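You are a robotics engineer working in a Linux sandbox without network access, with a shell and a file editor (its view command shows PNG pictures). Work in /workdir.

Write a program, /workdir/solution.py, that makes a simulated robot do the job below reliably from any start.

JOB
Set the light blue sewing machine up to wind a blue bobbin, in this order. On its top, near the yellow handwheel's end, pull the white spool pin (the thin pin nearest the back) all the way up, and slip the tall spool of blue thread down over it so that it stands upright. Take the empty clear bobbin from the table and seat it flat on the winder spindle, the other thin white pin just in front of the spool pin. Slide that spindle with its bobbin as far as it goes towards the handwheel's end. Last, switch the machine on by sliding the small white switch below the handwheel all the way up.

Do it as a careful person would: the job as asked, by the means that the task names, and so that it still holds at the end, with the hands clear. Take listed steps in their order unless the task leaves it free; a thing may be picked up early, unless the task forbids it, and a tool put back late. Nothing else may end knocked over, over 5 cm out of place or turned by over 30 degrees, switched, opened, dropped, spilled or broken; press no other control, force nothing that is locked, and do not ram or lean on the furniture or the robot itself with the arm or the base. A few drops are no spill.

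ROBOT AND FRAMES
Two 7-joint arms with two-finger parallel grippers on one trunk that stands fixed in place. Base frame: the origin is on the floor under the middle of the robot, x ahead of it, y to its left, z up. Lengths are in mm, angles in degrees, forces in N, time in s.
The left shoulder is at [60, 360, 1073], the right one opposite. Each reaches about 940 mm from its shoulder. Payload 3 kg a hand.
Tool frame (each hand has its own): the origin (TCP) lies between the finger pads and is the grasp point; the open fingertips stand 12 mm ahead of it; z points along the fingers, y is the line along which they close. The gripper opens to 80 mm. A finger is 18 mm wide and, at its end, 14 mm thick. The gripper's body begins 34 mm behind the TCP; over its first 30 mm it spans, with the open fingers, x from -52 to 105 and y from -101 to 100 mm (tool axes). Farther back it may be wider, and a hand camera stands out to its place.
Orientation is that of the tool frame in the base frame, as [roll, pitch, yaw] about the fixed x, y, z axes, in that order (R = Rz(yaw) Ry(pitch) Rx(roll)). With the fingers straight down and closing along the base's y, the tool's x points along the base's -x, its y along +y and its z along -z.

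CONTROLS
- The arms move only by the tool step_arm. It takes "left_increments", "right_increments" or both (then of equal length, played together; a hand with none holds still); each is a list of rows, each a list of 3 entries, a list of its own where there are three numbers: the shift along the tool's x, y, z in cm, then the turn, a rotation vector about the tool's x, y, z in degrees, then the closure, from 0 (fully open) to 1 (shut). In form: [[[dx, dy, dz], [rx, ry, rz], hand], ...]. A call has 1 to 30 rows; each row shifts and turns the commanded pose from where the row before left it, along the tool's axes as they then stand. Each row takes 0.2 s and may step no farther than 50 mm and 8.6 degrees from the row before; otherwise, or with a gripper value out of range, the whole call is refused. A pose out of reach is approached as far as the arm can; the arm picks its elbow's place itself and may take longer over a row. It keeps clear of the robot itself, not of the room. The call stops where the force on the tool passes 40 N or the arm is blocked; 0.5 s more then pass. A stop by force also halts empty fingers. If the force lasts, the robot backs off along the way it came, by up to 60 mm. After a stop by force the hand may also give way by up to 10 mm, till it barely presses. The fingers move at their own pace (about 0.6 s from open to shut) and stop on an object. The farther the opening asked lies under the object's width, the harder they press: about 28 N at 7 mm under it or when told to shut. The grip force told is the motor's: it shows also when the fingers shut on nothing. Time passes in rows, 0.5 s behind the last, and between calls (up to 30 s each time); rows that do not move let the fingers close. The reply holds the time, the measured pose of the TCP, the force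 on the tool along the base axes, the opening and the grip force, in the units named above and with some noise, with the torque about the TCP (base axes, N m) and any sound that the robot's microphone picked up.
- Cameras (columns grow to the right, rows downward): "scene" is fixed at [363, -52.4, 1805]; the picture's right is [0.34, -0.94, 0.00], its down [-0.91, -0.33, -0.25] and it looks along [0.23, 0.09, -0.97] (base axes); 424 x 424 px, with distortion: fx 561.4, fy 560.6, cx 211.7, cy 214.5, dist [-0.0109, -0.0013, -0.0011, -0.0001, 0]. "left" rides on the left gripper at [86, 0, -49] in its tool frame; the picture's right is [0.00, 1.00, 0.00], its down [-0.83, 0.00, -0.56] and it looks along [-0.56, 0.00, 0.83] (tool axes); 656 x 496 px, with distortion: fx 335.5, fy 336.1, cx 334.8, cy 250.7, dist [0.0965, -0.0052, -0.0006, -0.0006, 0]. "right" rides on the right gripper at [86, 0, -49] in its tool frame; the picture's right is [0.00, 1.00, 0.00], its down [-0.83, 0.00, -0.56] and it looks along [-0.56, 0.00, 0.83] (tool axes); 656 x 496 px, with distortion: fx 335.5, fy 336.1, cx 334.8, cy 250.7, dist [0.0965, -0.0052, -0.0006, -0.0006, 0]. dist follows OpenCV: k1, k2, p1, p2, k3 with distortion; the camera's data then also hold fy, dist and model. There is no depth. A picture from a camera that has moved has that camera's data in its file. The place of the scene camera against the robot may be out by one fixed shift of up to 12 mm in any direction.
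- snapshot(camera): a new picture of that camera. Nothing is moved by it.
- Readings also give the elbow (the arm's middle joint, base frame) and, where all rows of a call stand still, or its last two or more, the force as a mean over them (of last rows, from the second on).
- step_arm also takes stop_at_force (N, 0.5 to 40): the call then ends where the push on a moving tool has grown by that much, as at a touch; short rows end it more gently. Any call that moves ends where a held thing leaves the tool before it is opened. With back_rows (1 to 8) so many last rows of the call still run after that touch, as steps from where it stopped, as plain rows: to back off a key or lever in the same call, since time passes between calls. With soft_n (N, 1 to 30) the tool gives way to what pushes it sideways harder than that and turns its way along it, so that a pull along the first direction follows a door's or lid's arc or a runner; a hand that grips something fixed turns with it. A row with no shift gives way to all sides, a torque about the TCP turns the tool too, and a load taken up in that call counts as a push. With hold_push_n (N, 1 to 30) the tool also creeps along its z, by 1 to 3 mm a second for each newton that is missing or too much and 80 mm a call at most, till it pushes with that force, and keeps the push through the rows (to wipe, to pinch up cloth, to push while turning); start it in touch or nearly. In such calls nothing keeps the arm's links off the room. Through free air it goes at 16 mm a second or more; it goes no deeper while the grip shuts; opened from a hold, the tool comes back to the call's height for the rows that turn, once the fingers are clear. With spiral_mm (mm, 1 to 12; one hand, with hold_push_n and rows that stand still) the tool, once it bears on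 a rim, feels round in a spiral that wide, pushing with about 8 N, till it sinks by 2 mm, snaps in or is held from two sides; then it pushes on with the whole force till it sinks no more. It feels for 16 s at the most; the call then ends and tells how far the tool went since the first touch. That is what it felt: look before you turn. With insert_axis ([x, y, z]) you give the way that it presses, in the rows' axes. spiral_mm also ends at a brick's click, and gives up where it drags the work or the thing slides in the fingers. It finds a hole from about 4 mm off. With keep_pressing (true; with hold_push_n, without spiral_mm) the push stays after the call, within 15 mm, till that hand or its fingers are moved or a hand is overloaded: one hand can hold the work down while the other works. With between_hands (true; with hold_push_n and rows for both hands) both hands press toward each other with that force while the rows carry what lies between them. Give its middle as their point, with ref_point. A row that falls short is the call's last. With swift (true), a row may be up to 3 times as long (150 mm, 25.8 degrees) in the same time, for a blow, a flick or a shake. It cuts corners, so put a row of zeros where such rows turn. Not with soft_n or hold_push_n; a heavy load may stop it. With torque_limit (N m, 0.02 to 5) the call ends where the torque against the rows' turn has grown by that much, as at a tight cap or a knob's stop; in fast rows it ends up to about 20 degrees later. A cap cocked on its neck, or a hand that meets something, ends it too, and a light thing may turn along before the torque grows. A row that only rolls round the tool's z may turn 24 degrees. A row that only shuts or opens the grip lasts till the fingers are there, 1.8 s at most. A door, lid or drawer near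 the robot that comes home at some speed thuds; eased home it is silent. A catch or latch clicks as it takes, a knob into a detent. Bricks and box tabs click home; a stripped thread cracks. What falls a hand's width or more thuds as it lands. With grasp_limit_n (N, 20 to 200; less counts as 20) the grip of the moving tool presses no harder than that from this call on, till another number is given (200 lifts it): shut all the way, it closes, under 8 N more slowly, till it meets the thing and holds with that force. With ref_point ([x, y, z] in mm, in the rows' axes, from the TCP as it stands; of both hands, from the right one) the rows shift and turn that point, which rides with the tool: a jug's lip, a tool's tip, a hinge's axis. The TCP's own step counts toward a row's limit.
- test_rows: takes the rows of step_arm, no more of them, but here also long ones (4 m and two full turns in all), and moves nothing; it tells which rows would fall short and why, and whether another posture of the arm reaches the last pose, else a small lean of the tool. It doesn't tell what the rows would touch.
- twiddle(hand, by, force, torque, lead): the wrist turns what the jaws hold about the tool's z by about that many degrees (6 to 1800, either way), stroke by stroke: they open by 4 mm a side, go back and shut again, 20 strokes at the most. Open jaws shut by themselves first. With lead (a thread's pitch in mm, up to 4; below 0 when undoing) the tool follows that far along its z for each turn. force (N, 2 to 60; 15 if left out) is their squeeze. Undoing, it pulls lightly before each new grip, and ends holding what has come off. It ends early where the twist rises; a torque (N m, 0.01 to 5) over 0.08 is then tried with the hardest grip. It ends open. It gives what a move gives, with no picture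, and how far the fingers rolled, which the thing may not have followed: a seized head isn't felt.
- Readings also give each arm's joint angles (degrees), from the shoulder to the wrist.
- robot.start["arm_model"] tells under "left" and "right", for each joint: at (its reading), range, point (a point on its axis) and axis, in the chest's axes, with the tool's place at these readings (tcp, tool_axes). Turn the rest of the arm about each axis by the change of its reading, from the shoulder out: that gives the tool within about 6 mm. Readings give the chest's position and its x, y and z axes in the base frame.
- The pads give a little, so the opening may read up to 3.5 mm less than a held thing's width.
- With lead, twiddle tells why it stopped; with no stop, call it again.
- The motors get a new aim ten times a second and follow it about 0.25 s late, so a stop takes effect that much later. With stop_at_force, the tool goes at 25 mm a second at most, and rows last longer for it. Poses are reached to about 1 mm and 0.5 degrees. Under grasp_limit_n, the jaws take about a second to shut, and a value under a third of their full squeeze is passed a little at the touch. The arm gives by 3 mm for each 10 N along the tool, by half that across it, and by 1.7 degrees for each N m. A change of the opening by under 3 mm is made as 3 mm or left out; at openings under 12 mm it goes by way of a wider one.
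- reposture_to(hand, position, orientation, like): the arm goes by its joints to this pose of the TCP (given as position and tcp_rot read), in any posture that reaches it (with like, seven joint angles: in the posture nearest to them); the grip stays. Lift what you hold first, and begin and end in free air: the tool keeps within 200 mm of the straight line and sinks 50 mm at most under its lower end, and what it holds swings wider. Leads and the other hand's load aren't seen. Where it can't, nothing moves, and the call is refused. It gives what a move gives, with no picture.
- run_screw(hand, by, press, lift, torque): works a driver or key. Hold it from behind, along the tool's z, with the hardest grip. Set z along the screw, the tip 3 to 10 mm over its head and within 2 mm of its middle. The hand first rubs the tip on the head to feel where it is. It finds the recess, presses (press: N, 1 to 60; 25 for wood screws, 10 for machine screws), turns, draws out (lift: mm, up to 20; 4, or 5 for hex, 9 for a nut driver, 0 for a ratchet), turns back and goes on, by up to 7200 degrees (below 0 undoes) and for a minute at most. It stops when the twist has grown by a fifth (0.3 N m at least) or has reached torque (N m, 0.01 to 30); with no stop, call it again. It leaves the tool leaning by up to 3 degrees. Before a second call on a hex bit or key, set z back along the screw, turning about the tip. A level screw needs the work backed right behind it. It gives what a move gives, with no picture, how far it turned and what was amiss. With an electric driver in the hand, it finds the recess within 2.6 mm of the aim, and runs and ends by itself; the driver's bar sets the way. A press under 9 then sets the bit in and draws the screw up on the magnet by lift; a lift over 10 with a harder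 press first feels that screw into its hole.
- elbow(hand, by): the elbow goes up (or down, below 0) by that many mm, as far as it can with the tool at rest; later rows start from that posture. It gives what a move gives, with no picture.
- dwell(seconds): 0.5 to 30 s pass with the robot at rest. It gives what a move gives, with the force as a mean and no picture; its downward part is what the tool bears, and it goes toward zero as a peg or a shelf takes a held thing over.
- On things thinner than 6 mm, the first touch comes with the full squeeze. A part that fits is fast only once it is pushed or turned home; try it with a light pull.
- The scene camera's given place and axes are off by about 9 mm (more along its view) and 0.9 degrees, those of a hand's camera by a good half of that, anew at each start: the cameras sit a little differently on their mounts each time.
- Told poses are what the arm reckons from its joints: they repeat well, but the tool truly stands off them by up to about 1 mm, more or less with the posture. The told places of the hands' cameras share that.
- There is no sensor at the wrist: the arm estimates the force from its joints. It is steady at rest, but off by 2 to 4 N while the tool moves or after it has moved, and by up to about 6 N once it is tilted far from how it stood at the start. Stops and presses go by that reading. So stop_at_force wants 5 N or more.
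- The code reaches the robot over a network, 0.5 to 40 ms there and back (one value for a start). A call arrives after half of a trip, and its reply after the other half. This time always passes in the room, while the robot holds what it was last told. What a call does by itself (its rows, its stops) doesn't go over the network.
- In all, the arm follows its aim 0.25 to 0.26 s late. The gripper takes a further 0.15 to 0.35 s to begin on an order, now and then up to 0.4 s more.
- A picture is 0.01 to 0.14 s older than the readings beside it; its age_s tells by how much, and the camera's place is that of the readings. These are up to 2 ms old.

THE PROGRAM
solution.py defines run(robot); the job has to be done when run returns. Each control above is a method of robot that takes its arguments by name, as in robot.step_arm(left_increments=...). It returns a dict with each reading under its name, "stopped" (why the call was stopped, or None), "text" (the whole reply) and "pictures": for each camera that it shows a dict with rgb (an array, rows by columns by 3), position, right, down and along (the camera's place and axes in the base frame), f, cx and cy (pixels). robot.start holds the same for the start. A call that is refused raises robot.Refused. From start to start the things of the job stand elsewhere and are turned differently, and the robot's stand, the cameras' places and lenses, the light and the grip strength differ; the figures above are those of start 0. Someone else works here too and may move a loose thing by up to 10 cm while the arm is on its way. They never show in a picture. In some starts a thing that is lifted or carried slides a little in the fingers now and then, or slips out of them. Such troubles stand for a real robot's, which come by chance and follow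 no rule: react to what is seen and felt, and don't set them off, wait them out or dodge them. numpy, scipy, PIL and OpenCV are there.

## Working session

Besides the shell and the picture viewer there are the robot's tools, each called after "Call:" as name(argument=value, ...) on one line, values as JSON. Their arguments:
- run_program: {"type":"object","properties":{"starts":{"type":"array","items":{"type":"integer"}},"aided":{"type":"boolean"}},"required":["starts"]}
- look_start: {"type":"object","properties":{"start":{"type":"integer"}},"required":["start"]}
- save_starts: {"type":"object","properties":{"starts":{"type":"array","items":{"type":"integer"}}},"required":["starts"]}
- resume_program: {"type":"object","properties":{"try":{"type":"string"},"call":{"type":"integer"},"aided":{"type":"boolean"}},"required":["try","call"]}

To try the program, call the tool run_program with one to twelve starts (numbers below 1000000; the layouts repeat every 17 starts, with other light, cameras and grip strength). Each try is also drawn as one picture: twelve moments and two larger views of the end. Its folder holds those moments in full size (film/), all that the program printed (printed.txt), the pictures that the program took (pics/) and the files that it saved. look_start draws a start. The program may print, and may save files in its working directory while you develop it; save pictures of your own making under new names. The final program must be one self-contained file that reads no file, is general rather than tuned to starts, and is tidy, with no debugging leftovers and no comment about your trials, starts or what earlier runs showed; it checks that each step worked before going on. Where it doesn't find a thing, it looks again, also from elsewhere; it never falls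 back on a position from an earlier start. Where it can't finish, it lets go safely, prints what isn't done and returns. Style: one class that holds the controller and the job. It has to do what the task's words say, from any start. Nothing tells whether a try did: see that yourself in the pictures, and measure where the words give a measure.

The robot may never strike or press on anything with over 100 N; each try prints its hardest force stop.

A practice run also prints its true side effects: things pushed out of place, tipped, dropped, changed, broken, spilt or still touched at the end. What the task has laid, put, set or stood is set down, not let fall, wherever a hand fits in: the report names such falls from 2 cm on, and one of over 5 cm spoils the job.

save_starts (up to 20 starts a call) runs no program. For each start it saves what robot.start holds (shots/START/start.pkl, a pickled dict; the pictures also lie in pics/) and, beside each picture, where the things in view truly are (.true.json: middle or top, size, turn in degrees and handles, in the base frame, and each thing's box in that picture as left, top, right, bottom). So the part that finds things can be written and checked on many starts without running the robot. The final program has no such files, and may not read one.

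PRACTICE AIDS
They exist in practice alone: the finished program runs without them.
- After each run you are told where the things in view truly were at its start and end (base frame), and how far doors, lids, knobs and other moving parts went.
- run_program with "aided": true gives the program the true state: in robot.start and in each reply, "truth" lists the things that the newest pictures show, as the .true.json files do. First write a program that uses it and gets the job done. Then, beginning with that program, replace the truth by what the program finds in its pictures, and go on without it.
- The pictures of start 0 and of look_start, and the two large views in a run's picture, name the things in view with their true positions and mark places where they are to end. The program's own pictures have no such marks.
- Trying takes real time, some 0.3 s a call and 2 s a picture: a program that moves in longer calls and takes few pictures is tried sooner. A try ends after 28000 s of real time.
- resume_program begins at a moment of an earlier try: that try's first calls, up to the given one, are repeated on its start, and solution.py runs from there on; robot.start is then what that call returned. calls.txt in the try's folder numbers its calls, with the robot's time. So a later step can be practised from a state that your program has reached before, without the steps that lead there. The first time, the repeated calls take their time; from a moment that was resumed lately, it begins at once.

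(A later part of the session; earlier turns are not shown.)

Call:
run_program(starts=[11,16,10,7,0,6])

```text
start 11: the program ran to its end; ended at 250 s after 142 calls; force stops 0; side effects: spool blue tipped; spool blue was dropped, not set down; power switch was not taken as far as it goes; picture: runs/022_start11/film.png
truly, at the start (base frame, mm): spool pin middle [700.0, -117.0, 978.0], slid to -0.0 (shut 0.0, open 32.0); thread spool middle [675.0, 148.0, 772.0], turned 102.0 degrees; spool pin seat top [700.0, -117.0, 986.0], turned 180.0 degrees; empty bobbin middle [811.0, 205.0, 756.0], turned -19.0 degrees; winder spindle seat top [680.0, -94.0, 990.0], turned 180.0 degrees; power switch middle [637.0, -59.0, 853.0], slid to -0.0 (shut 0.0, open 10.0); winder spindle middle [680.0, -94.0, 995.0], turned to -0.0 degrees (shut 0.0, open 360.0); handwheel middle [630.0, -87.0, 940.0], turned to -0.0 degrees (shut 0.0, open 360.0); stitch dial middle [776.0, -31.0, 947.0], turned to 40.0 degrees (shut 0.0, open 280.0); sewing machine middle [777.0, -87.0, 875.0], turned 180.0 degrees; reverse lever middle [694.0, -37.0, 851.0], slid to -0.0 (shut 0.0, open 12.0); tension dial middle [833.0, -46.0, 954.0], turned to 80.0 degrees (shut 0.0, open 160.0)
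truly, at the end (base frame, mm): spool pin middle [700.0, -117.0, 1010.0], slid to 32.0 (shut 0.0, open 32.0); thread spool middle [788.0, 28.0, 762.0], turned 23.0 degrees; spool pin seat top [700.0, -117.0, 986.0], turned 180.0 degrees; empty bobbin middle [811.0, 205.0, 756.0], turned -19.0 degrees; winder spindle seat top [680.0, -94.0, 990.0], turned 180.0 degrees; power switch middle [637.0, -59.0, 853.0], slid to -0.0 (shut 0.0, open 10.0); stitch dial middle [776.0, -31.0, 947.0], turned to 40.0 degrees (shut 0.0, open 280.0); dotted cotton patch middle [748.0, 336.0, 751.0], its own corners [[811.0, 424.0, 751.0], [683.0, 418.0, 751.0], [688.0, 251.0, 751.0], [815.0, 257.0, 752.0]], 100% lying open; thread spool middle [750.0, 125.0, 772.0], turned 180.0 degrees; wound bobbin middle [820.0, 140.0, 756.0], turned 180.0 degrees; thread spool middle [625.0, 190.0, 772.0], turned 180.0 degrees; winder spindle middle [680.0, -94.0, 995.0], turned to 0.0 degrees (shut 0.0, open 360.0); wound bobbin middle [815.0, 80.0, 756.0], turned 180.0 degrees; handwheel middle [630.0, -87.0, 940.0], turned to 0.0 degrees (shut 0.0, open 360.0); reverse lever middle [694.0, -37.0, 851.0], slid to -0.0 (shut 0.0, open 12.0); sewing machine middle [777.0, -87.0, 875.0], turned 180.0 degrees
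truly, parts that move: spool pin slides from 0 (shut) to 32 (open) mm: -0 at the start, -0 to 32 on the way, 32 at the end; power switch slides from 0 (shut) to 10 (open) mm: -0 at the start, -0 to -0 on the way, -0 at the end; winder spindle turns from 0 (shut) to 360 (open) degrees: -0 at the start, -0 to -0 on the way, 0 at the end; handwheel turns from 0 (shut) to 360 (open) degrees: -0 at the start, -0 to -0 on the way, 0 at the end; stitch dial turns from 0 (shut) to 280 (open) degrees: 40 at the start, 40 to 40 on the way, 40 at the end; reverse lever slides from 0 (shut) to 12 (open) mm: -0 at the start, -0 to -0 on the way, -0 at the end; tension dial turns from 0 (shut) to 160 (open) degrees: 80 at the start, 80 to 80 on the way, 80 at the end; presser foot lever turns from 0 (shut) to 55 (open) degrees: -0 at the start, -0 to -0 on the way, -0 at the end
66 Setback: the blue spool slipped out
124 Setback: the left arm can't reach its aim
125 Setback: the left arm can't reach its aim
126 Setback: the left arm can't reach its aim
127 Setback: the left arm can't reach its aim
128 Setback: the left arm can't reach its aim
129 Setback: the left arm can't reach its aim
130 Setback: the left arm can't reach its aim
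131 Setback: the left arm can't reach its aim
132 Setback: the left arm can't reach its aim
133 Setback: the left arm can't reach its aim
134 Setback: the left arm can't reach its aim
135 Setback: the left arm can't reach its aim
136 Setback: the left arm can't reach its aim
137 Setback: the left arm can't reach its aim
138 Setback: the left arm can't reach its aim
139 Setback: the left arm can't reach its aim
140 Setback: the left arm can't reach its aim
141 Setback: the left arm can't reach its aim
142 Setback: the left arm can't reach its aim
142 Not done: the spool isn't on its pin; the bobbin isn't on the spindle; the spindle isn't slid over; the machine isn't switched on

start 16: the program ran to its end; ended at 289 s after 167 calls; force stops 0; side effects: power switch was not taken as far as it goes; picture: runs/022_start16/film.png
truly, at the start (base frame, mm): spool pin middle [650.0, -117.0, 978.0], slid to -0.0 (shut 0.0, open 32.0); thread spool middle [635.0, 150.0, 772.0], turned 180.0 degrees; spool pin seat top [650.0, -117.0, 986.0], turned 180.0 degrees; empty bobbin middle [740.0, 214.0, 756.0], turned 42.0 degrees; winder spindle seat top [630.0, -94.0, 990.0], turned 180.0 degrees; power switch middle [587.0, -59.0, 853.0], slid to -0.0 (shut 0.0, open 10.0); winder spindle middle [630.0, -94.0, 995.0], turned to -0.0 degrees (shut 0.0, open 360.0); handwheel middle [580.0, -87.0, 940.0], turned to -0.0 degrees (shut 0.0, open 360.0); stitch dial middle [726.0, -31.0, 947.0], turned to 40.0 degrees (shut 0.0, open 280.0); tension dial middle [783.0, -46.0, 954.0], turned to 80.0 degrees (shut 0.0, open 160.0); sewing machine middle [727.0, -87.0, 875.0], turned 180.0 degrees; presser foot lever middle [799.0, -159.0, 885.0], turned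 to -0.0 degrees (shut 0.0, open 55.0); reverse lever middle [644.0, -37.0, 851.0], slid to -0.0 (shut 0.0, open 12.0); power plug middle [580.0, -107.0, 802.0], turned -90.0 degrees; pedal plug middle [582.0, -65.0, 809.0], turned -90.0 degrees; presser foot middle [800.0, -112.0, 843.0], slid to -0.0 (shut 0.0, open 8.0)
truly, at the end (base frame, mm): spool pin middle [650.0, -117.0, 1010.0], slid to 32.0 (shut 0.0, open 32.0); thread spool middle [649.0, -118.0, 1008.0], turned -111.0 degrees; spool pin seat top [650.0, -117.0, 986.0], turned 180.0 degrees; empty bobbin middle [740.0, 214.0, 756.0], turned 42.0 degrees; winder spindle seat top [630.0, -94.0, 990.0], turned 180.0 degrees; power switch middle [587.0, -59.0, 853.0], slid to -0.0 (shut 0.0, open 10.0); winder spindle middle [630.0, -94.0, 995.0], turned to -0.0 degrees (shut 0.0, open 360.0); handwheel middle [580.0, -87.0, 940.0], turned to 0.0 degrees (shut 0.0, open 360.0); stitch dial middle [726.0, -31.0, 947.0], turned to 40.0 degrees (shut 0.0, open 280.0); sewing machine middle [727.0, -87.0, 875.0], turned 180.0 degrees; reverse lever middle [644.0, -37.0, 851.0], slid to -0.0 (shut 0.0, open 12.0); presser foot lever middle [799.0, -159.0, 885.0], turned to -0.0 degrees (shut 0.0, open 55.0); presser foot middle [800.0, -112.0, 843.0], slid to -0.0 (shut 0.0, open 8.0); pedal plug middle [582.0, -65.0, 809.0], turned -90.0 degrees; power plug middle [580.0, -107.0, 802.0], turned -90.0 degrees; bobbin cover middle [797.0, -59.0, 816.0], slid to 0.0 (shut 0.0, open 34.0)
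truly, parts that move: spool pin slides from 0 (shut) to 32 (open) mm: -0 at the start, -0 to 32 on the way, 32 at the end; power switch slides from 0 (shut) to 10 (open) mm: -0 at the start, -0 to -0 on the way, -0 at the end; winder spindle turns from 0 (shut) to 360 (open) degrees: -0 at the start, -0 to -0 on the way, -0 at the end; handwheel turns from 0 (shut) to 360 (open) degrees: -0 at the start, -0 to -0 on the way, 0 at the end; stitch dial turns from 0 (shut) to 280 (open) degrees: 40 at the start, 40 to 40 on the way, 40 at the end; tension dial turns from 0 (shut) to 160 (open) degrees: 80 at the start, 80 to 80 on the way, 80 at the end; presser foot lever turns from 0 (shut) to 55 (open) degrees: -0 at the start, -0 to -0 on the way, -0 at the end; reverse lever slides from 0 (shut) to 12 (open) mm: -0 at the start, -0 to -0 on the way, -0 at the end
66 Setback: the blue spool slipped out

start 10: the program ran to its end; ended at 404 s after 229 calls; force stops 0; side effects: spool blue was dropped, not set down; power switch was not taken as far as it goes; picture: runs/022_start10/film.png
truly, at the start (base frame, mm): spool pin middle [650.0, -167.0, 978.0], slid to -0.0 (shut 0.0, open 32.0); thread spool middle [635.0, 100.0, 772.0], turned -180.0 degrees; spool pin seat top [650.0, -167.0, 986.0], turned -180.0 degrees; empty bobbin middle [773.0, 131.0, 756.0], turned -98.0 degrees; winder spindle seat top [630.0, -144.0, 990.0], turned -180.0 degrees; power switch middle [587.0, -109.0, 853.0], slid to -0.0 (shut 0.0, open 10.0); winder spindle middle [630.0, -144.0, 995.0], turned to -0.0 degrees (shut 0.0, open 360.0); handwheel middle [580.0, -137.0, 940.0], turned to -0.0 degrees (shut 0.0, open 360.0); stitch dial middle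 [726.0, -80.0, 947.0], turned to 40.0 degrees (shut 0.0, open 280.0); sewing machine middle [727.0, -137.0, 875.0], turned -180.0 degrees; tension dial middle [783.0, -96.0, 954.0], turned to 80.0 degrees (shut 0.0, open 160.0); presser foot lever middle [799.0, -209.0, 885.0], turned to -0.0 degrees (shut 0.0, open 55.0); reverse lever middle [645.0, -87.0, 851.0], slid to -0.0 (shut 0.0, open 12.0); power plug middle [580.0, -157.0, 802.0], turned -90.0 degrees; pedal plug middle [582.0, -115.0, 809.0], turned -90.0 degrees; presser foot middle [800.0, -162.0, 843.0], slid to -0.0 (shut 0.0, open 8.0)
truly, at the end (base frame, mm): spool pin middle [650.0, -167.0, 1010.0], slid to 32.0 (shut 0.0, open 32.0); thread spool middle [650.0, -167.0, 1008.0], turned -100.0 degrees; spool pin seat top [650.0, -167.0, 986.0], turned -180.0 degrees; empty bobbin middle [852.0, 143.0, 756.0], turned -147.0 degrees; winder spindle seat top [630.0, -144.0, 990.0], turned -180.0 degrees; power switch middle [587.0, -109.0, 853.0], slid to -0.0 (shut 0.0, open 10.0); winder spindle middle [630.0, -144.0, 995.0], turned to 0.0 degrees (shut 0.0, open 360.0); handwheel middle [580.0, -137.0, 940.0], turned to 0.0 degrees (shut 0.0, open 360.0); stitch dial middle [726.0, -80.0, 947.0], turned to 40.0 degrees (shut 0.0, open 280.0); tension dial middle [783.0, -96.0, 954.0], turned to 80.0 degrees (shut 0.0, open 160.0); sewing machine middle [727.0, -137.0, 875.0], turned -180.0 degrees; presser foot lever middle [799.0, -209.0, 885.0], turned to -0.0 degrees (shut 0.0, open 55.0); presser foot middle [800.0, -162.0, 843.0], slid to -0.0 (shut 0.0, open 8.0); pedal plug middle [582.0, -115.0, 809.0], turned -90.0 degrees; power plug middle [580.0, -157.0, 802.0], turned -90.0 degrees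; bobbin cover middle [797.0, -109.0, 816.0], slid to 0.0 (shut 0.0, open 34.0)
truly, parts that move: spool pin slides from 0 (shut) to 32 (open) mm: -0 at the start, -0 to 32 on the way, 32 at the end; power switch slides from 0 (shut) to 10 (open) mm: -0 at the start, -0 to -0 on the way, -0 at the end; winder spindle turns from 0 (shut) to 360 (open) degrees: -0 at the start, -0 to -0 on the way, 0 at the end; handwheel turns from 0 (shut) to 360 (open) degrees: -0 at the start, -0 to -0 on the way, 0 at the end; stitch dial turns from 0 (shut) to 280 (open) degrees: 40 at the start, 40 to 40 on the way, 40 at the end; tension dial turns from 0 (shut) to 160 (open) degrees: 80 at the start, 80 to 80 on the way, 80 at the end; presser foot lever turns from 0 (shut) to 55 (open) degrees: -0 at the start, -0 to -0 on the way, -0 at the end; reverse lever slides from 0 (shut) to 12 (open) mm: -0 at the start, -0 to -0 on the way, -0 at the end
67 Setback: the blue spool slipped out
117 Setback: the blue spool slipped out
142 Setback: the blue spool slipped out

start 7: the program ran to its end; ended at 1076 s after 368 calls; force stops 0; side effects: spool blue tipped; spool blue was dropped, not set down; power switch was not taken as far as it goes; picture: runs/022_start7/film.png
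truly, at the start (base frame, mm): spool pin middle [650.0, -167.0, 978.0], slid to -0.0 (shut 0.0, open 32.0); thread spool middle [635.0, 100.0, 772.0], turned -180.0 degrees; spool pin seat top [650.0, -167.0, 986.0], turned -180.0 degrees; empty bobbin middle [740.0, 127.0, 756.0], turned -10.0 degrees; winder spindle seat top [630.0, -144.0, 990.0], turned -180.0 degrees; power switch middle [587.0, -109.0, 853.0], slid to -0.0 (shut 0.0, open 10.0); winder spindle middle [630.0, -144.0, 995.0], turned to -0.0 degrees (shut 0.0, open 360.0); handwheel middle [580.0, -137.0, 940.0], turned to -0.0 degrees (shut 0.0, open 360.0); stitch dial middle [726.0, -80.0, 947.0], turned to 40.0 degrees (shut 0.0, open 280.0)
truly, at the end (base frame, mm): spool pin middle [650.0, -167.0, 1010.0], slid to 32.0 (shut 0.0, open 32.0); thread spool middle [743.0, -58.0, 762.0], turned -66.0 degrees; spool pin seat top [650.0, -167.0, 986.0], turned -180.0 degrees; empty bobbin middle [740.0, 127.0, 756.0], turned -10.0 degrees; winder spindle seat top [630.0, -144.0, 990.0], turned -180.0 degrees; power switch middle [587.0, -109.0, 853.0], slid to -0.0 (shut 0.0, open 10.0); winder spindle middle [630.0, -144.0, 995.0], turned to 0.0 degrees (shut 0.0, open 360.0); handwheel middle [580.0, -137.0, 940.0], turned to -0.0 degrees (shut 0.0, open 360.0); dotted cotton patch middle [698.0, 286.0, 751.0], its own corners [[761.0, 374.0, 751.0], [633.0, 368.0, 751.0], [638.0, 201.0, 751.0], [765.0, 208.0, 752.0]], 100% lying open
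truly, parts that move: spool pin slides from 0 (shut) to 32 (open) mm: -0 at the start, -0 to 32 on the way, 32 at the end; power switch slides from 0 (shut) to 10 (open) mm: -0 at the start, -0 to -0 on the way, -0 at the end; winder spindle turns from 0 (shut) to 360 (open) degrees: -0 at the start, -0 to -0 on the way, 0 at the end; handwheel turns from 0 (shut) to 360 (open) degrees: -0 at the start, -0 to -0 on the way, -0 at the end; stitch dial turns from 0 (shut) to 280 (open) degrees: 40 at the start, 40 to 40 on the way, 40 at the end; tension dial turns from 0 (shut) to 160 (open) degrees: 80 at the start, 80 to 80 on the way, 80 at the end; reverse lever slides from 0 (shut) to 12 (open) mm: -0 at the start, -0 to -0 on the way, -0 at the end; presser foot lever turns from 0 (shut) to 55 (open) degrees: -0 at the start, -0 to -0 on the way, -0 at the end
66 Setback: the blue spool slipped out
209 Setback: the blue spool wasn't found within reach
366 Setback: the blue spool wasn't found within reach
368 Not done: the spool isn't on its pin; the bobbin isn't on the spindle; the spindle isn't slid over; the machine isn't switched on

start 0: the program ran to its end; ended at 369 s after 204 calls; force stops 0; side effects: spool red tipped; spool red was pushed out of place; power switch was not taken as far as it goes; picture: runs/022_start0/film.png
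truly, at the start (base frame, mm): spool pin middle [650.0, -117.0, 978.0], slid to -0.0 (shut 0.0, open 32.0); thread spool middle [645.0, 151.0, 772.0], turned 108.0 degrees; spool pin seat top [650.0, -117.0, 986.0], turned -180.0 degrees; empty bobbin middle [745.0, 207.0, 756.0], turned 53.0 degrees; winder spindle seat top [630.0, -94.0, 990.0], turned -180.0 degrees; power switch middle [587.0, -59.0, 853.0], slid to -0.0 (shut 0.0, open 10.0); winder spindle middle [630.0, -94.0, 995.0], turned to -0.0 degrees (shut 0.0, open 360.0); handwheel middle [580.0, -87.0, 940.0], turned to -0.0 degrees (shut 0.0, open 360.0); stitch dial middle [726.0, -30.0, 947.0], turned to 40.0 degrees (shut 0.0, open 280.0); sewing machine middle [727.0, -87.0, 875.0], turned -180.0 degrees; power plug middle [580.0, -107.0, 802.0], turned -90.0 degrees; pedal plug middle [582.0, -65.0, 809.0], turned -90.0 degrees; reverse lever middle [645.0, -37.0, 851.0], slid to -0.0 (shut 0.0, open 12.0); tension dial middle [783.0, -46.0, 954.0], turned to 80.0 degrees (shut 0.0, open 160.0); presser foot lever middle [799.0, -159.0, 885.0], turned to -0.0 degrees (shut 0.0, open 55.0); thread spool middle [575.0, 190.0, 772.0], turned 180.0 degrees
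truly, at the end (base frame, mm): spool pin middle [650.0, -117.0, 1010.0], slid to 32.0 (shut 0.0, open 32.0); thread spool middle [650.0, -118.0, 1008.0], turned 123.0 degrees; spool pin seat top [650.0, -117.0, 986.0], turned 180.0 degrees; empty bobbin middle [745.0, 207.0, 756.0], turned 53.0 degrees; winder spindle seat top [630.0, -94.0, 990.0], turned 180.0 degrees; power switch middle [587.0, -59.0, 853.0], slid to -0.0 (shut 0.0, open 10.0); winder spindle middle [630.0, -94.0, 995.0], turned to -0.0 degrees (shut 0.0, open 360.0); handwheel middle [580.0, -87.0, 940.0], turned to 0.0 degrees (shut 0.0, open 360.0); stitch dial middle [726.0, -30.0, 947.0], turned to 40.0 degrees (shut 0.0, open 280.0); sewing machine middle [727.0, -87.0, 875.0], turned 180.0 degrees; reverse lever middle [645.0, -37.0, 851.0], slid to -0.0 (shut 0.0, open 12.0); presser foot lever middle [799.0, -159.0, 885.0], turned to -0.0 degrees (shut 0.0, open 55.0); presser foot middle [800.0, -112.0, 843.0], slid to -0.0 (shut 0.0, open 8.0); pedal plug middle [582.0, -65.0, 809.0], turned -90.0 degrees; power plug middle [580.0, -107.0, 802.0], turned -90.0 degrees; bobbin cover middle [797.0, -59.0, 816.0], slid to 0.0 (shut 0.0, open 34.0)
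truly, parts that move: spool pin slides from 0 (shut) to 32 (open) mm: -0 at the start, -0 to 32 on the way, 32 at the end; power switch slides from 0 (shut) to 10 (open) mm: -0 at the start, -0 to -0 on the way, -0 at the end; winder spindle turns from 0 (shut) to 360 (open) degrees: -0 at the start, -0 to -0 on the way, -0 at the end; handwheel turns from 0 (shut) to 360 (open) degrees: -0 at the start, -0 to -0 on the way, 0 at the end; stitch dial turns from 0 (shut) to 280 (open) degrees: 40 at the start, 40 to 40 on the way, 40 at the end; reverse lever slides from 0 (shut) to 12 (open) mm: -0 at the start, -0 to -0 on the way, -0 at the end; tension dial turns from 0 (shut) to 160 (open) degrees: 80 at the start, 80 to 80 on the way, 80 at the end; presser foot lever turns from 0 (shut) to 55 (open) degrees: -0 at the start, -0 to -0 on the way, -0 at the end
67 Setback: the blue spool slipped out
87 Setback: the hand met something on its way to the blue spool
106 Setback: the hand met something on its way to the blue spool

start 6: the program ran to its end; ended at 312 s after 183 calls; force stops 0; side effects: power switch was not taken as far as it goes; picture: runs/022_start6/film.png
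truly, at the start (base frame, mm): spool pin middle [650.0, -117.0, 978.0], slid to -0.0 (shut 0.0, open 32.0); thread spool middle [635.0, 150.0, 772.0], turned 180.0 degrees; spool pin seat top [650.0, -117.0, 986.0], turned 180.0 degrees; empty bobbin middle [742.0, 214.0, 756.0], turned 108.0 degrees; winder spindle seat top [630.0, -94.0, 990.0], turned 180.0 degrees; power switch middle [587.0, -59.0, 853.0], slid to -0.0 (shut 0.0, open 10.0); winder spindle middle [630.0, -94.0, 995.0], turned to -0.0 degrees (shut 0.0, open 360.0); handwheel middle [580.0, -87.0, 940.0], turned to -0.0 degrees (shut 0.0, open 360.0); sewing machine middle [727.0, -87.0, 875.0], turned 180.0 degrees; stitch dial middle [726.0, -31.0, 947.0], turned to 40.0 degrees (shut 0.0, open 280.0); presser foot lever middle [799.0, -159.0, 885.0], turned to -0.0 degrees (shut 0.0, open 55.0); power plug middle [580.0, -107.0, 802.0], turned -90.0 degrees; tension dial middle [783.0, -46.0, 954.0], turned to 80.0 degrees (shut 0.0, open 160.0); pedal plug middle [582.0, -65.0, 809.0], turned -90.0 degrees; reverse lever middle [644.0, -37.0, 851.0], slid to -0.0 (shut 0.0, open 12.0)
truly, at the end (base frame, mm): spool pin middle [650.0, -117.0, 1010.0], slid to 32.0 (shut 0.0, open 32.0); thread spool middle [649.0, -116.0, 1008.0], turned -123.0 degrees; spool pin seat top [650.0, -117.0, 986.0], turned 180.0 degrees; empty bobbin middle [742.0, 214.0, 756.0], turned 108.0 degrees; winder spindle seat top [630.0, -94.0, 990.0], turned 180.0 degrees; power switch middle [587.0, -59.0, 853.0], slid to -0.0 (shut 0.0, open 10.0); winder spindle middle [630.0, -94.0, 995.0], turned to -0.0 degrees (shut 0.0, open 360.0); handwheel middle [580.0, -87.0, 940.0], turned to 0.0 degrees (shut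 0.0, open 360.0); stitch dial middle [726.0, -31.0, 947.0], turned to 40.0 degrees (shut 0.0, open 280.0); sewing machine middle [727.0, -87.0, 875.0], turned 180.0 degrees; presser foot lever middle [799.0, -159.0, 885.0], turned to -0.0 degrees (shut 0.0, open 55.0); presser foot middle [800.0, -112.0, 843.0], slid to -0.0 (shut 0.0, open 8.0); pedal plug middle [582.0, -65.0, 809.0], turned -90.0 degrees; power plug middle [580.0, -107.0, 802.0], turned -90.0 degrees; bobbin cover middle [797.0, -59.0, 816.0], slid to 0.0 (shut 0.0, open 34.0); pedal cord middle [466.0, -128.0, 753.0]
truly, parts that move: spool pin slides from 0 (shut) to 32 (open) mm: -0 at the start, -0 to 32 on the way, 32 at the end; power switch slides from 0 (shut) to 10 (open) mm: -0 at the start, -0 to -0 on the way, -0 at the end; winder spindle turns from 0 (shut) to 360 (open) degrees: -0 at the start, -0 to -0 on the way, -0 at the end; handwheel turns from 0 (shut) to 360 (open) degrees: -0 at the start, -0 to -0 on the way, 0 at the end; stitch dial turns from 0 (shut) to 280 (open) degrees: 40 at the start, 40 to 40 on the way, 40 at the end; presser foot lever turns from 0 (shut) to 55 (open) degrees: -0 at the start, -0 to -0 on the way, -0 at the end; tension dial turns from 0 (shut) to 160 (open) degrees: 80 at the start, 80 to 80 on the way, 80 at the end; reverse lever slides from 0 (shut) to 12 (open) mm: -0 at the start, -0 to -0 on the way, -0 at the end
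66 Setback: the blue spool slipped out
```

```bash
cd /workdir; cat > dev/ev.sh <<'EOF'
#!/bin/bash
# ev.sh run from to
grep -E "Setback|Not done|EVENT|Traceback|Error|choose_grip|look_closely|grasp |put_down|  ! " /workdir/runs/$1/debug.txt | sed -E 's/ +/ /g; s/^ ?([0-9]+) [0-9.]+ /\1 /; s/choose_grip/G/; s/look_closely/LC/; s/\[grips\] //; s/Grip//; s/cpu [0-9.]+//; s/stopped in row .*//; s/step_arm EVENT/E/; s/the blue spool/sp/' | grep -v "grasp .*True" | cut -c1-100 | sed -n ${2:-1},${3:-30}p | tr '\n' '|'; echo
EOF
chmod +x dev/ev.sh; for s in 11 7 0 10; do echo == $s; dev/ev.sh 022_start$s 2 18; done; grep -E "read_table" runs/022_start0/debug.txt | sed -E 's/read_table view[0-9]+ \[[^]]*\]//; s/clutter.*//' | cut -c1-260 | head -6; grep -E "^ ?(8[0-9]|10[0-9]) .*feel" runs/022_start0/debug.txt | cut -c1-170;  grep -vE "fit " runs/022_start11/debug.txt | grep -B12 -m1 "Setback: the left arm" | cut -c1-170
```

```text
== 11
EVENT test thud 0.4532311987857694 [674.6 148.1 936.3]| 65 E thud None| ! open_to left 0.00 sp slipped out|Setback: sp slipped out|81 LC b(787,31,762 L114 0.83) -> b(787,28,762 L111 0.81) |81 G b(787,28,762 L111 0.81) 40 -> None |90 LC b(787,31,763 L114 0.79) -> b(787,29,762 L112 0.85) |90 G b(787,29,762 L112 0.85) 40 -> None |101 LC b(787,30,762 L113 0.77) -> b(787,29,762 L112 0.86) |101 G b(787,29,762 L112 0.86) 40 -> None |110 LC b(785,30,762 L113 0.73) -> b(787,28,762 L112 0.89) |110 G b(787,28,762 L112 0.89) 40 -> None | ! cross [512.69 -77.98 939.6 ] 0 0 the left arm can't reach its aim|Setback: the left arm can't reach its aim|Setback: the left arm can't reach its aim|Setback: the left arm can't reach its aim|Setback: the left arm can't reach its aim|
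== 7
EVENT test thud 0.8497048561053707 [ 635.9 99.9 1051.2]| 65 E thud, thud None| ! open_to left 0.00 sp slipped out|Setback: sp slipped out|80 LC b(740,-58,762 L24 0.65) -> b(742,-55,762 L-162 0.57) |80 G b(742,-55,762 L-162 0.57) 40 -> None |90 LC b(740,-58,762 L24 0.67) -> b(742,-57,762 L-156 0.56) |90 G b(742,-57,762 L-156 0.56) 40 -> None |101 LC b(741,-58,762 L24 0.70) -> b(742,-58,762 L-156 0.55) |101 G b(742,-58,762 L-156 0.55) 40 -> None |112 LC b(738,-58,762 L24 0.65) -> b(742,-56,762 L-159 0.56) |112 G b(742,-56,762 L-159 0.56) 40 -> None |151 LC b(743,-55,762 L25 0.66) -> b(742,-57,762 L-155 0.53) |151 G b(742,-57,762 L-155 0.53) 40 -> None |160 LC b(742,-53,762 L22 0.63) -> b(742,-58,762 L-157 0.56) |160 G b(742,-58,762 L-157 0.56) 40 -> None |169 LC b(743,-56,762 L24 0.73) -> b(743,-57,762 L-155 0.52) |
== 0
EVENT test thud 1.2815073173033535 [ 648.1 75.8 1093.4]| 66 E thud None| ! open_to left 0.00 sp slipped out|Setback: sp slipped out|81 LC b(749,134,763 L76 0.61) -> b(750,133,762 L73 0.89) |81 G b(750,133,762 L73 0.89) 40 -> (h-47 t0 b0 w51) | ! grasp b(750,133,762 L73 0.89) (h-47 t0 b0 w51) the hand met something on its way to sp|Setback: the hand met something on its way to sp|101 LC b(748,134,763 L77 0.63) -> b(750,134,763 L73 0.91) |101 G b(750,134,763 L73 0.91) 40 -> (h-107 t30 b0 w26) | ! grasp b(750,134,763 L73 0.91) (h-107 t30 b0 w26) the hand met something on its way to sp|Setback: the hand met something on its way to sp|120 LC b(748,134,763 L77 0.63) -> b(750,134,763 L73 0.90) |120 G b(750,134,763 L73 0.90) 40 -> (h-17 t0 b0 w44) |136 put_down 0.00 -> None |145 LC b(640,104,763 L91 0.80) -> b(639,104,763 L90 0.90) |145 G b(639,104,763 L90 0.90) 100 -> (h-90 t30 b0 w26) |
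== 10
EVENT test thud 1.1997141538691505 [ 639.2 46.3 1094. ]| 66 E thud None| ! open_to left 0.00 sp slipped out|Setback: sp slipped out|81 LC b(694,3,763 L76 0.78) -> b(698,4,762 L-105 0.88) |81 G b(698,4,762 L-105 0.88) 40 -> (h-75 t15 b0 w45) |97 put_down 15.00 -> None |106 LC b(696,154,763 L79 0.74) -> b(700,157,762 L-101 0.90) |106 G b(700,157,762 L-101 0.90) 100 -> (h-56 t0 b0 w49) |117 E thud | ! cross [619.26 73.02 840.87] -160 0.00 sp slipped out| ! put_down 0.00 sp slipped out|Setback: sp slipped out|132 LC b(788,153,762 L82 0.69) -> b(795,156,762 L-97 0.91) |132 G b(795,156,762 L-97 0.91) 40 -> (h-7 t0 b0 w44) |142 E None | ! cross [719.76 152.94 839.38] -60 0.00 sp slipped out|
 45   53.0  None -> [] others [b(645,152,772 0.87) b(700,126,772 0.70)] 
 48   57.5  blue spool -> [b(645,151,772 0.85)] others [b(645,151,772 0.85) b(700,126,772 0.75) b(575,190,772 0.55) e(745,208,756 0.60) w(770,141,756 0.71) w(765,81,756 0.70)] 
 76   96.9  blue spool -> [b(749,134,763 L76 0.61) b(550,272,763 L-1 0.42)] others [b(749,134,763 L76 0.61) b(575,190,772 0.60) e(745,208,756 0.61) w(765,81,756 0.77)] 
 96  144.3  blue spool -> [b(748,134,763 L77 0.63) b(550,272,763 L-1 0.47)] others [b(748,134,763 L77 0.63) b(575,190,772 0.61) e(745,207,756 0.59) w(765,81,756 0.74)] 
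115  191.4  blue spool -> [b(748,134,763 L77 0.63) b(550,272,763 L-1 0.46)] others [b(748,134,763 L77 0.63) b(575,190,772 0.58) e(745,207,756 0.60) w(765,81,756 0.76)] 
140  248.6  blue spool -> [b(640,104,763 L91 0.80)] others [b(640,104,763 L91 0.80) b(575,190,772 0.59) e(745,208,756 0.59) w(765,81,756 0.70) w(784,147,756 0.65)] 
 84  122.2 feel left [750.   133.42 844.99] 10 5 h-47/t0.0 -> False | at [750.7, 133.5, 844.8] F [-0.7, 0.1, 1.6] gap 62.8  
 85  125.1 feel left [750.   133.42 799.99] 8 4 h-47/t0.0 -> False | at [749.3, 132.7, 800.5] F [-0.6, 0.0, -0.1] gap 62.8  
 86  127.0 feel left [750.   133.42 772.99] 8 4 h-47/t0.0 -> False | at [750.9, 133.2, 774.1] F [0.1, 0.4, 0.7] gap 62.8  
 87  128.3 feel left [750.   133.42 764.99] 8 2 h-47/t0.0 -> True | at [751.2, 133.3, 773.9] F [-0.3, 0.6, 2.3] gap 62.8 stopped in row 4  
104  169.7 feel left [750.17 133.8  848.04] 10 5 h-107/t30.0 -> False | at [749.9, 133.0, 847.5] F [-0.6, 0.7, 2.8] gap 38.5  
105  172.6 feel left [750.17 133.8  803.04] 8 4 h-107/t30.0 -> False | at [750.3, 133.4, 802.8] F [-0.5, 1.0, 2.1] gap 38.5  
106  174.7 feel left [750.17 133.8  776.04] 8 4 h-107/t30.0 -> True | at [751.6, 132.6, 783.5] F [-0.1, 1.4, 2.7] gap 38.5 stopped in row 7  
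105  171.1 read_table view105 [558.97 102.01 749.6 ] blue spool -> [b(785,30,762 L113 0.73)] others [b(750,126,772 0.74) b(625,190,772 0.59) e(811,206,755 0.65) w(820,141
108  187.4 feel left [772.51  57.1  852.5 ] 10 5 h-65/t30.0 -> False | at [773.2, 57.4, 853.3] F [-0.8, 0.2, 3.6] gap 79.9  
108  187.4 cross [772.51  57.1  852.5 ] -65 30 -> None  
110  188.4 look_closely b(785,30,762 L113 0.73) -> b(787,28,762 L112 0.89)  
110  188.4 choose_grip b(787,28,762 L112 0.89) [grips] 40 -> None  
112  193.4 cross [670.25 283.09 939.6 ] 0 0 -> None  
114  194.4 read_table view114 [717.75 283.09 749.6 ] blue spool -> [] others [b(750,126,772 0.74) b(625,190,772 0.59) e(811,206,755 0.65) w(820,141,755 0.73) w(815,81,755
115  206.3 cross [510.25 282.01 939.6 ] 0 0 -> None  
117  207.3 read_table view117 [557.75 282.01 749.6 ] blue spool -> [] others [b(750,126,772 0.74) b(625,190,772 0.59) e(811,206,755 0.65) w(820,141,755 0.73) w(815,81,755
119  221.1 cross [830.24 284.18 939.6 ] 0 0 -> None  
121  222.1 read_table view121 [877.74 284.18 749.6 ] blue spool -> [] others [b(750,126,772 0.74) b(625,190,772 0.59) e(811,206,755 0.65) w(820,141,755 0.73) w(815,81,755
  ! cross [512.69 -77.98 939.6 ] 0 0 the left arm can't reach its aim
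Setback: the left arm can't reach its aim
```

```bash
cd /workdir; ls; ls dev; wc -l dev/p1_vision.py dev/p2_job.py dev/p3_debug.py dev/x4.py; cat dev/mk.sh
```

```text
dev
pics
runs
shots
solution.py
start0
a.png
b.png
base.py
cands.pkl
e1.py
e2.py
e3.py
e4.py
ev.sh
eyes.pkl
eyes2.pkl
geo.py
geo2.py
geo3.py
m0.png
m1.png
mk.sh
mont.py
mont2.py
off.py
off2.py
p1_018.py
p1_019.py
p1_old.py
p1_vision.py
p2_018.py
p2_019.py
p2_job.py
p2_new_head.py
p2_old.py
p3_debug.py
show.py
sum.sh
t1.py
t10.py
t11.py
t12.py
t13.py
t14.py
t15.py
t16.py
t17.py
t18.py
t19.py
t2.py
t20.py
t21.py
t22.py
t23.py
t3.py
t4.py
t5.py
t6.py
t7.py
t8.py
t9.py
t_cal.py
t_col.py
t_dim.py
t_held.py
t_mach.py
t_things.py
vis.py
x1.py
x2.py
x3.py
x4.py
zoom.py
  386 dev/p1_vision.py
  912 dev/p2_job.py
   87 dev/p3_debug.py
   25 dev/x4.py
 1410 total
#!/bin/bash
cd /workdir
if [ "$1" = final ]; then cat dev/p1_vision.py dev/p2_job.py > solution.py; else cat dev/p1_vision.py dev/p2_job.py dev/p3_debug.py $1 > solution.py; fi
python3 -c "import ast;ast.parse(open('solution.py').read())" && wc -l solution.py
```

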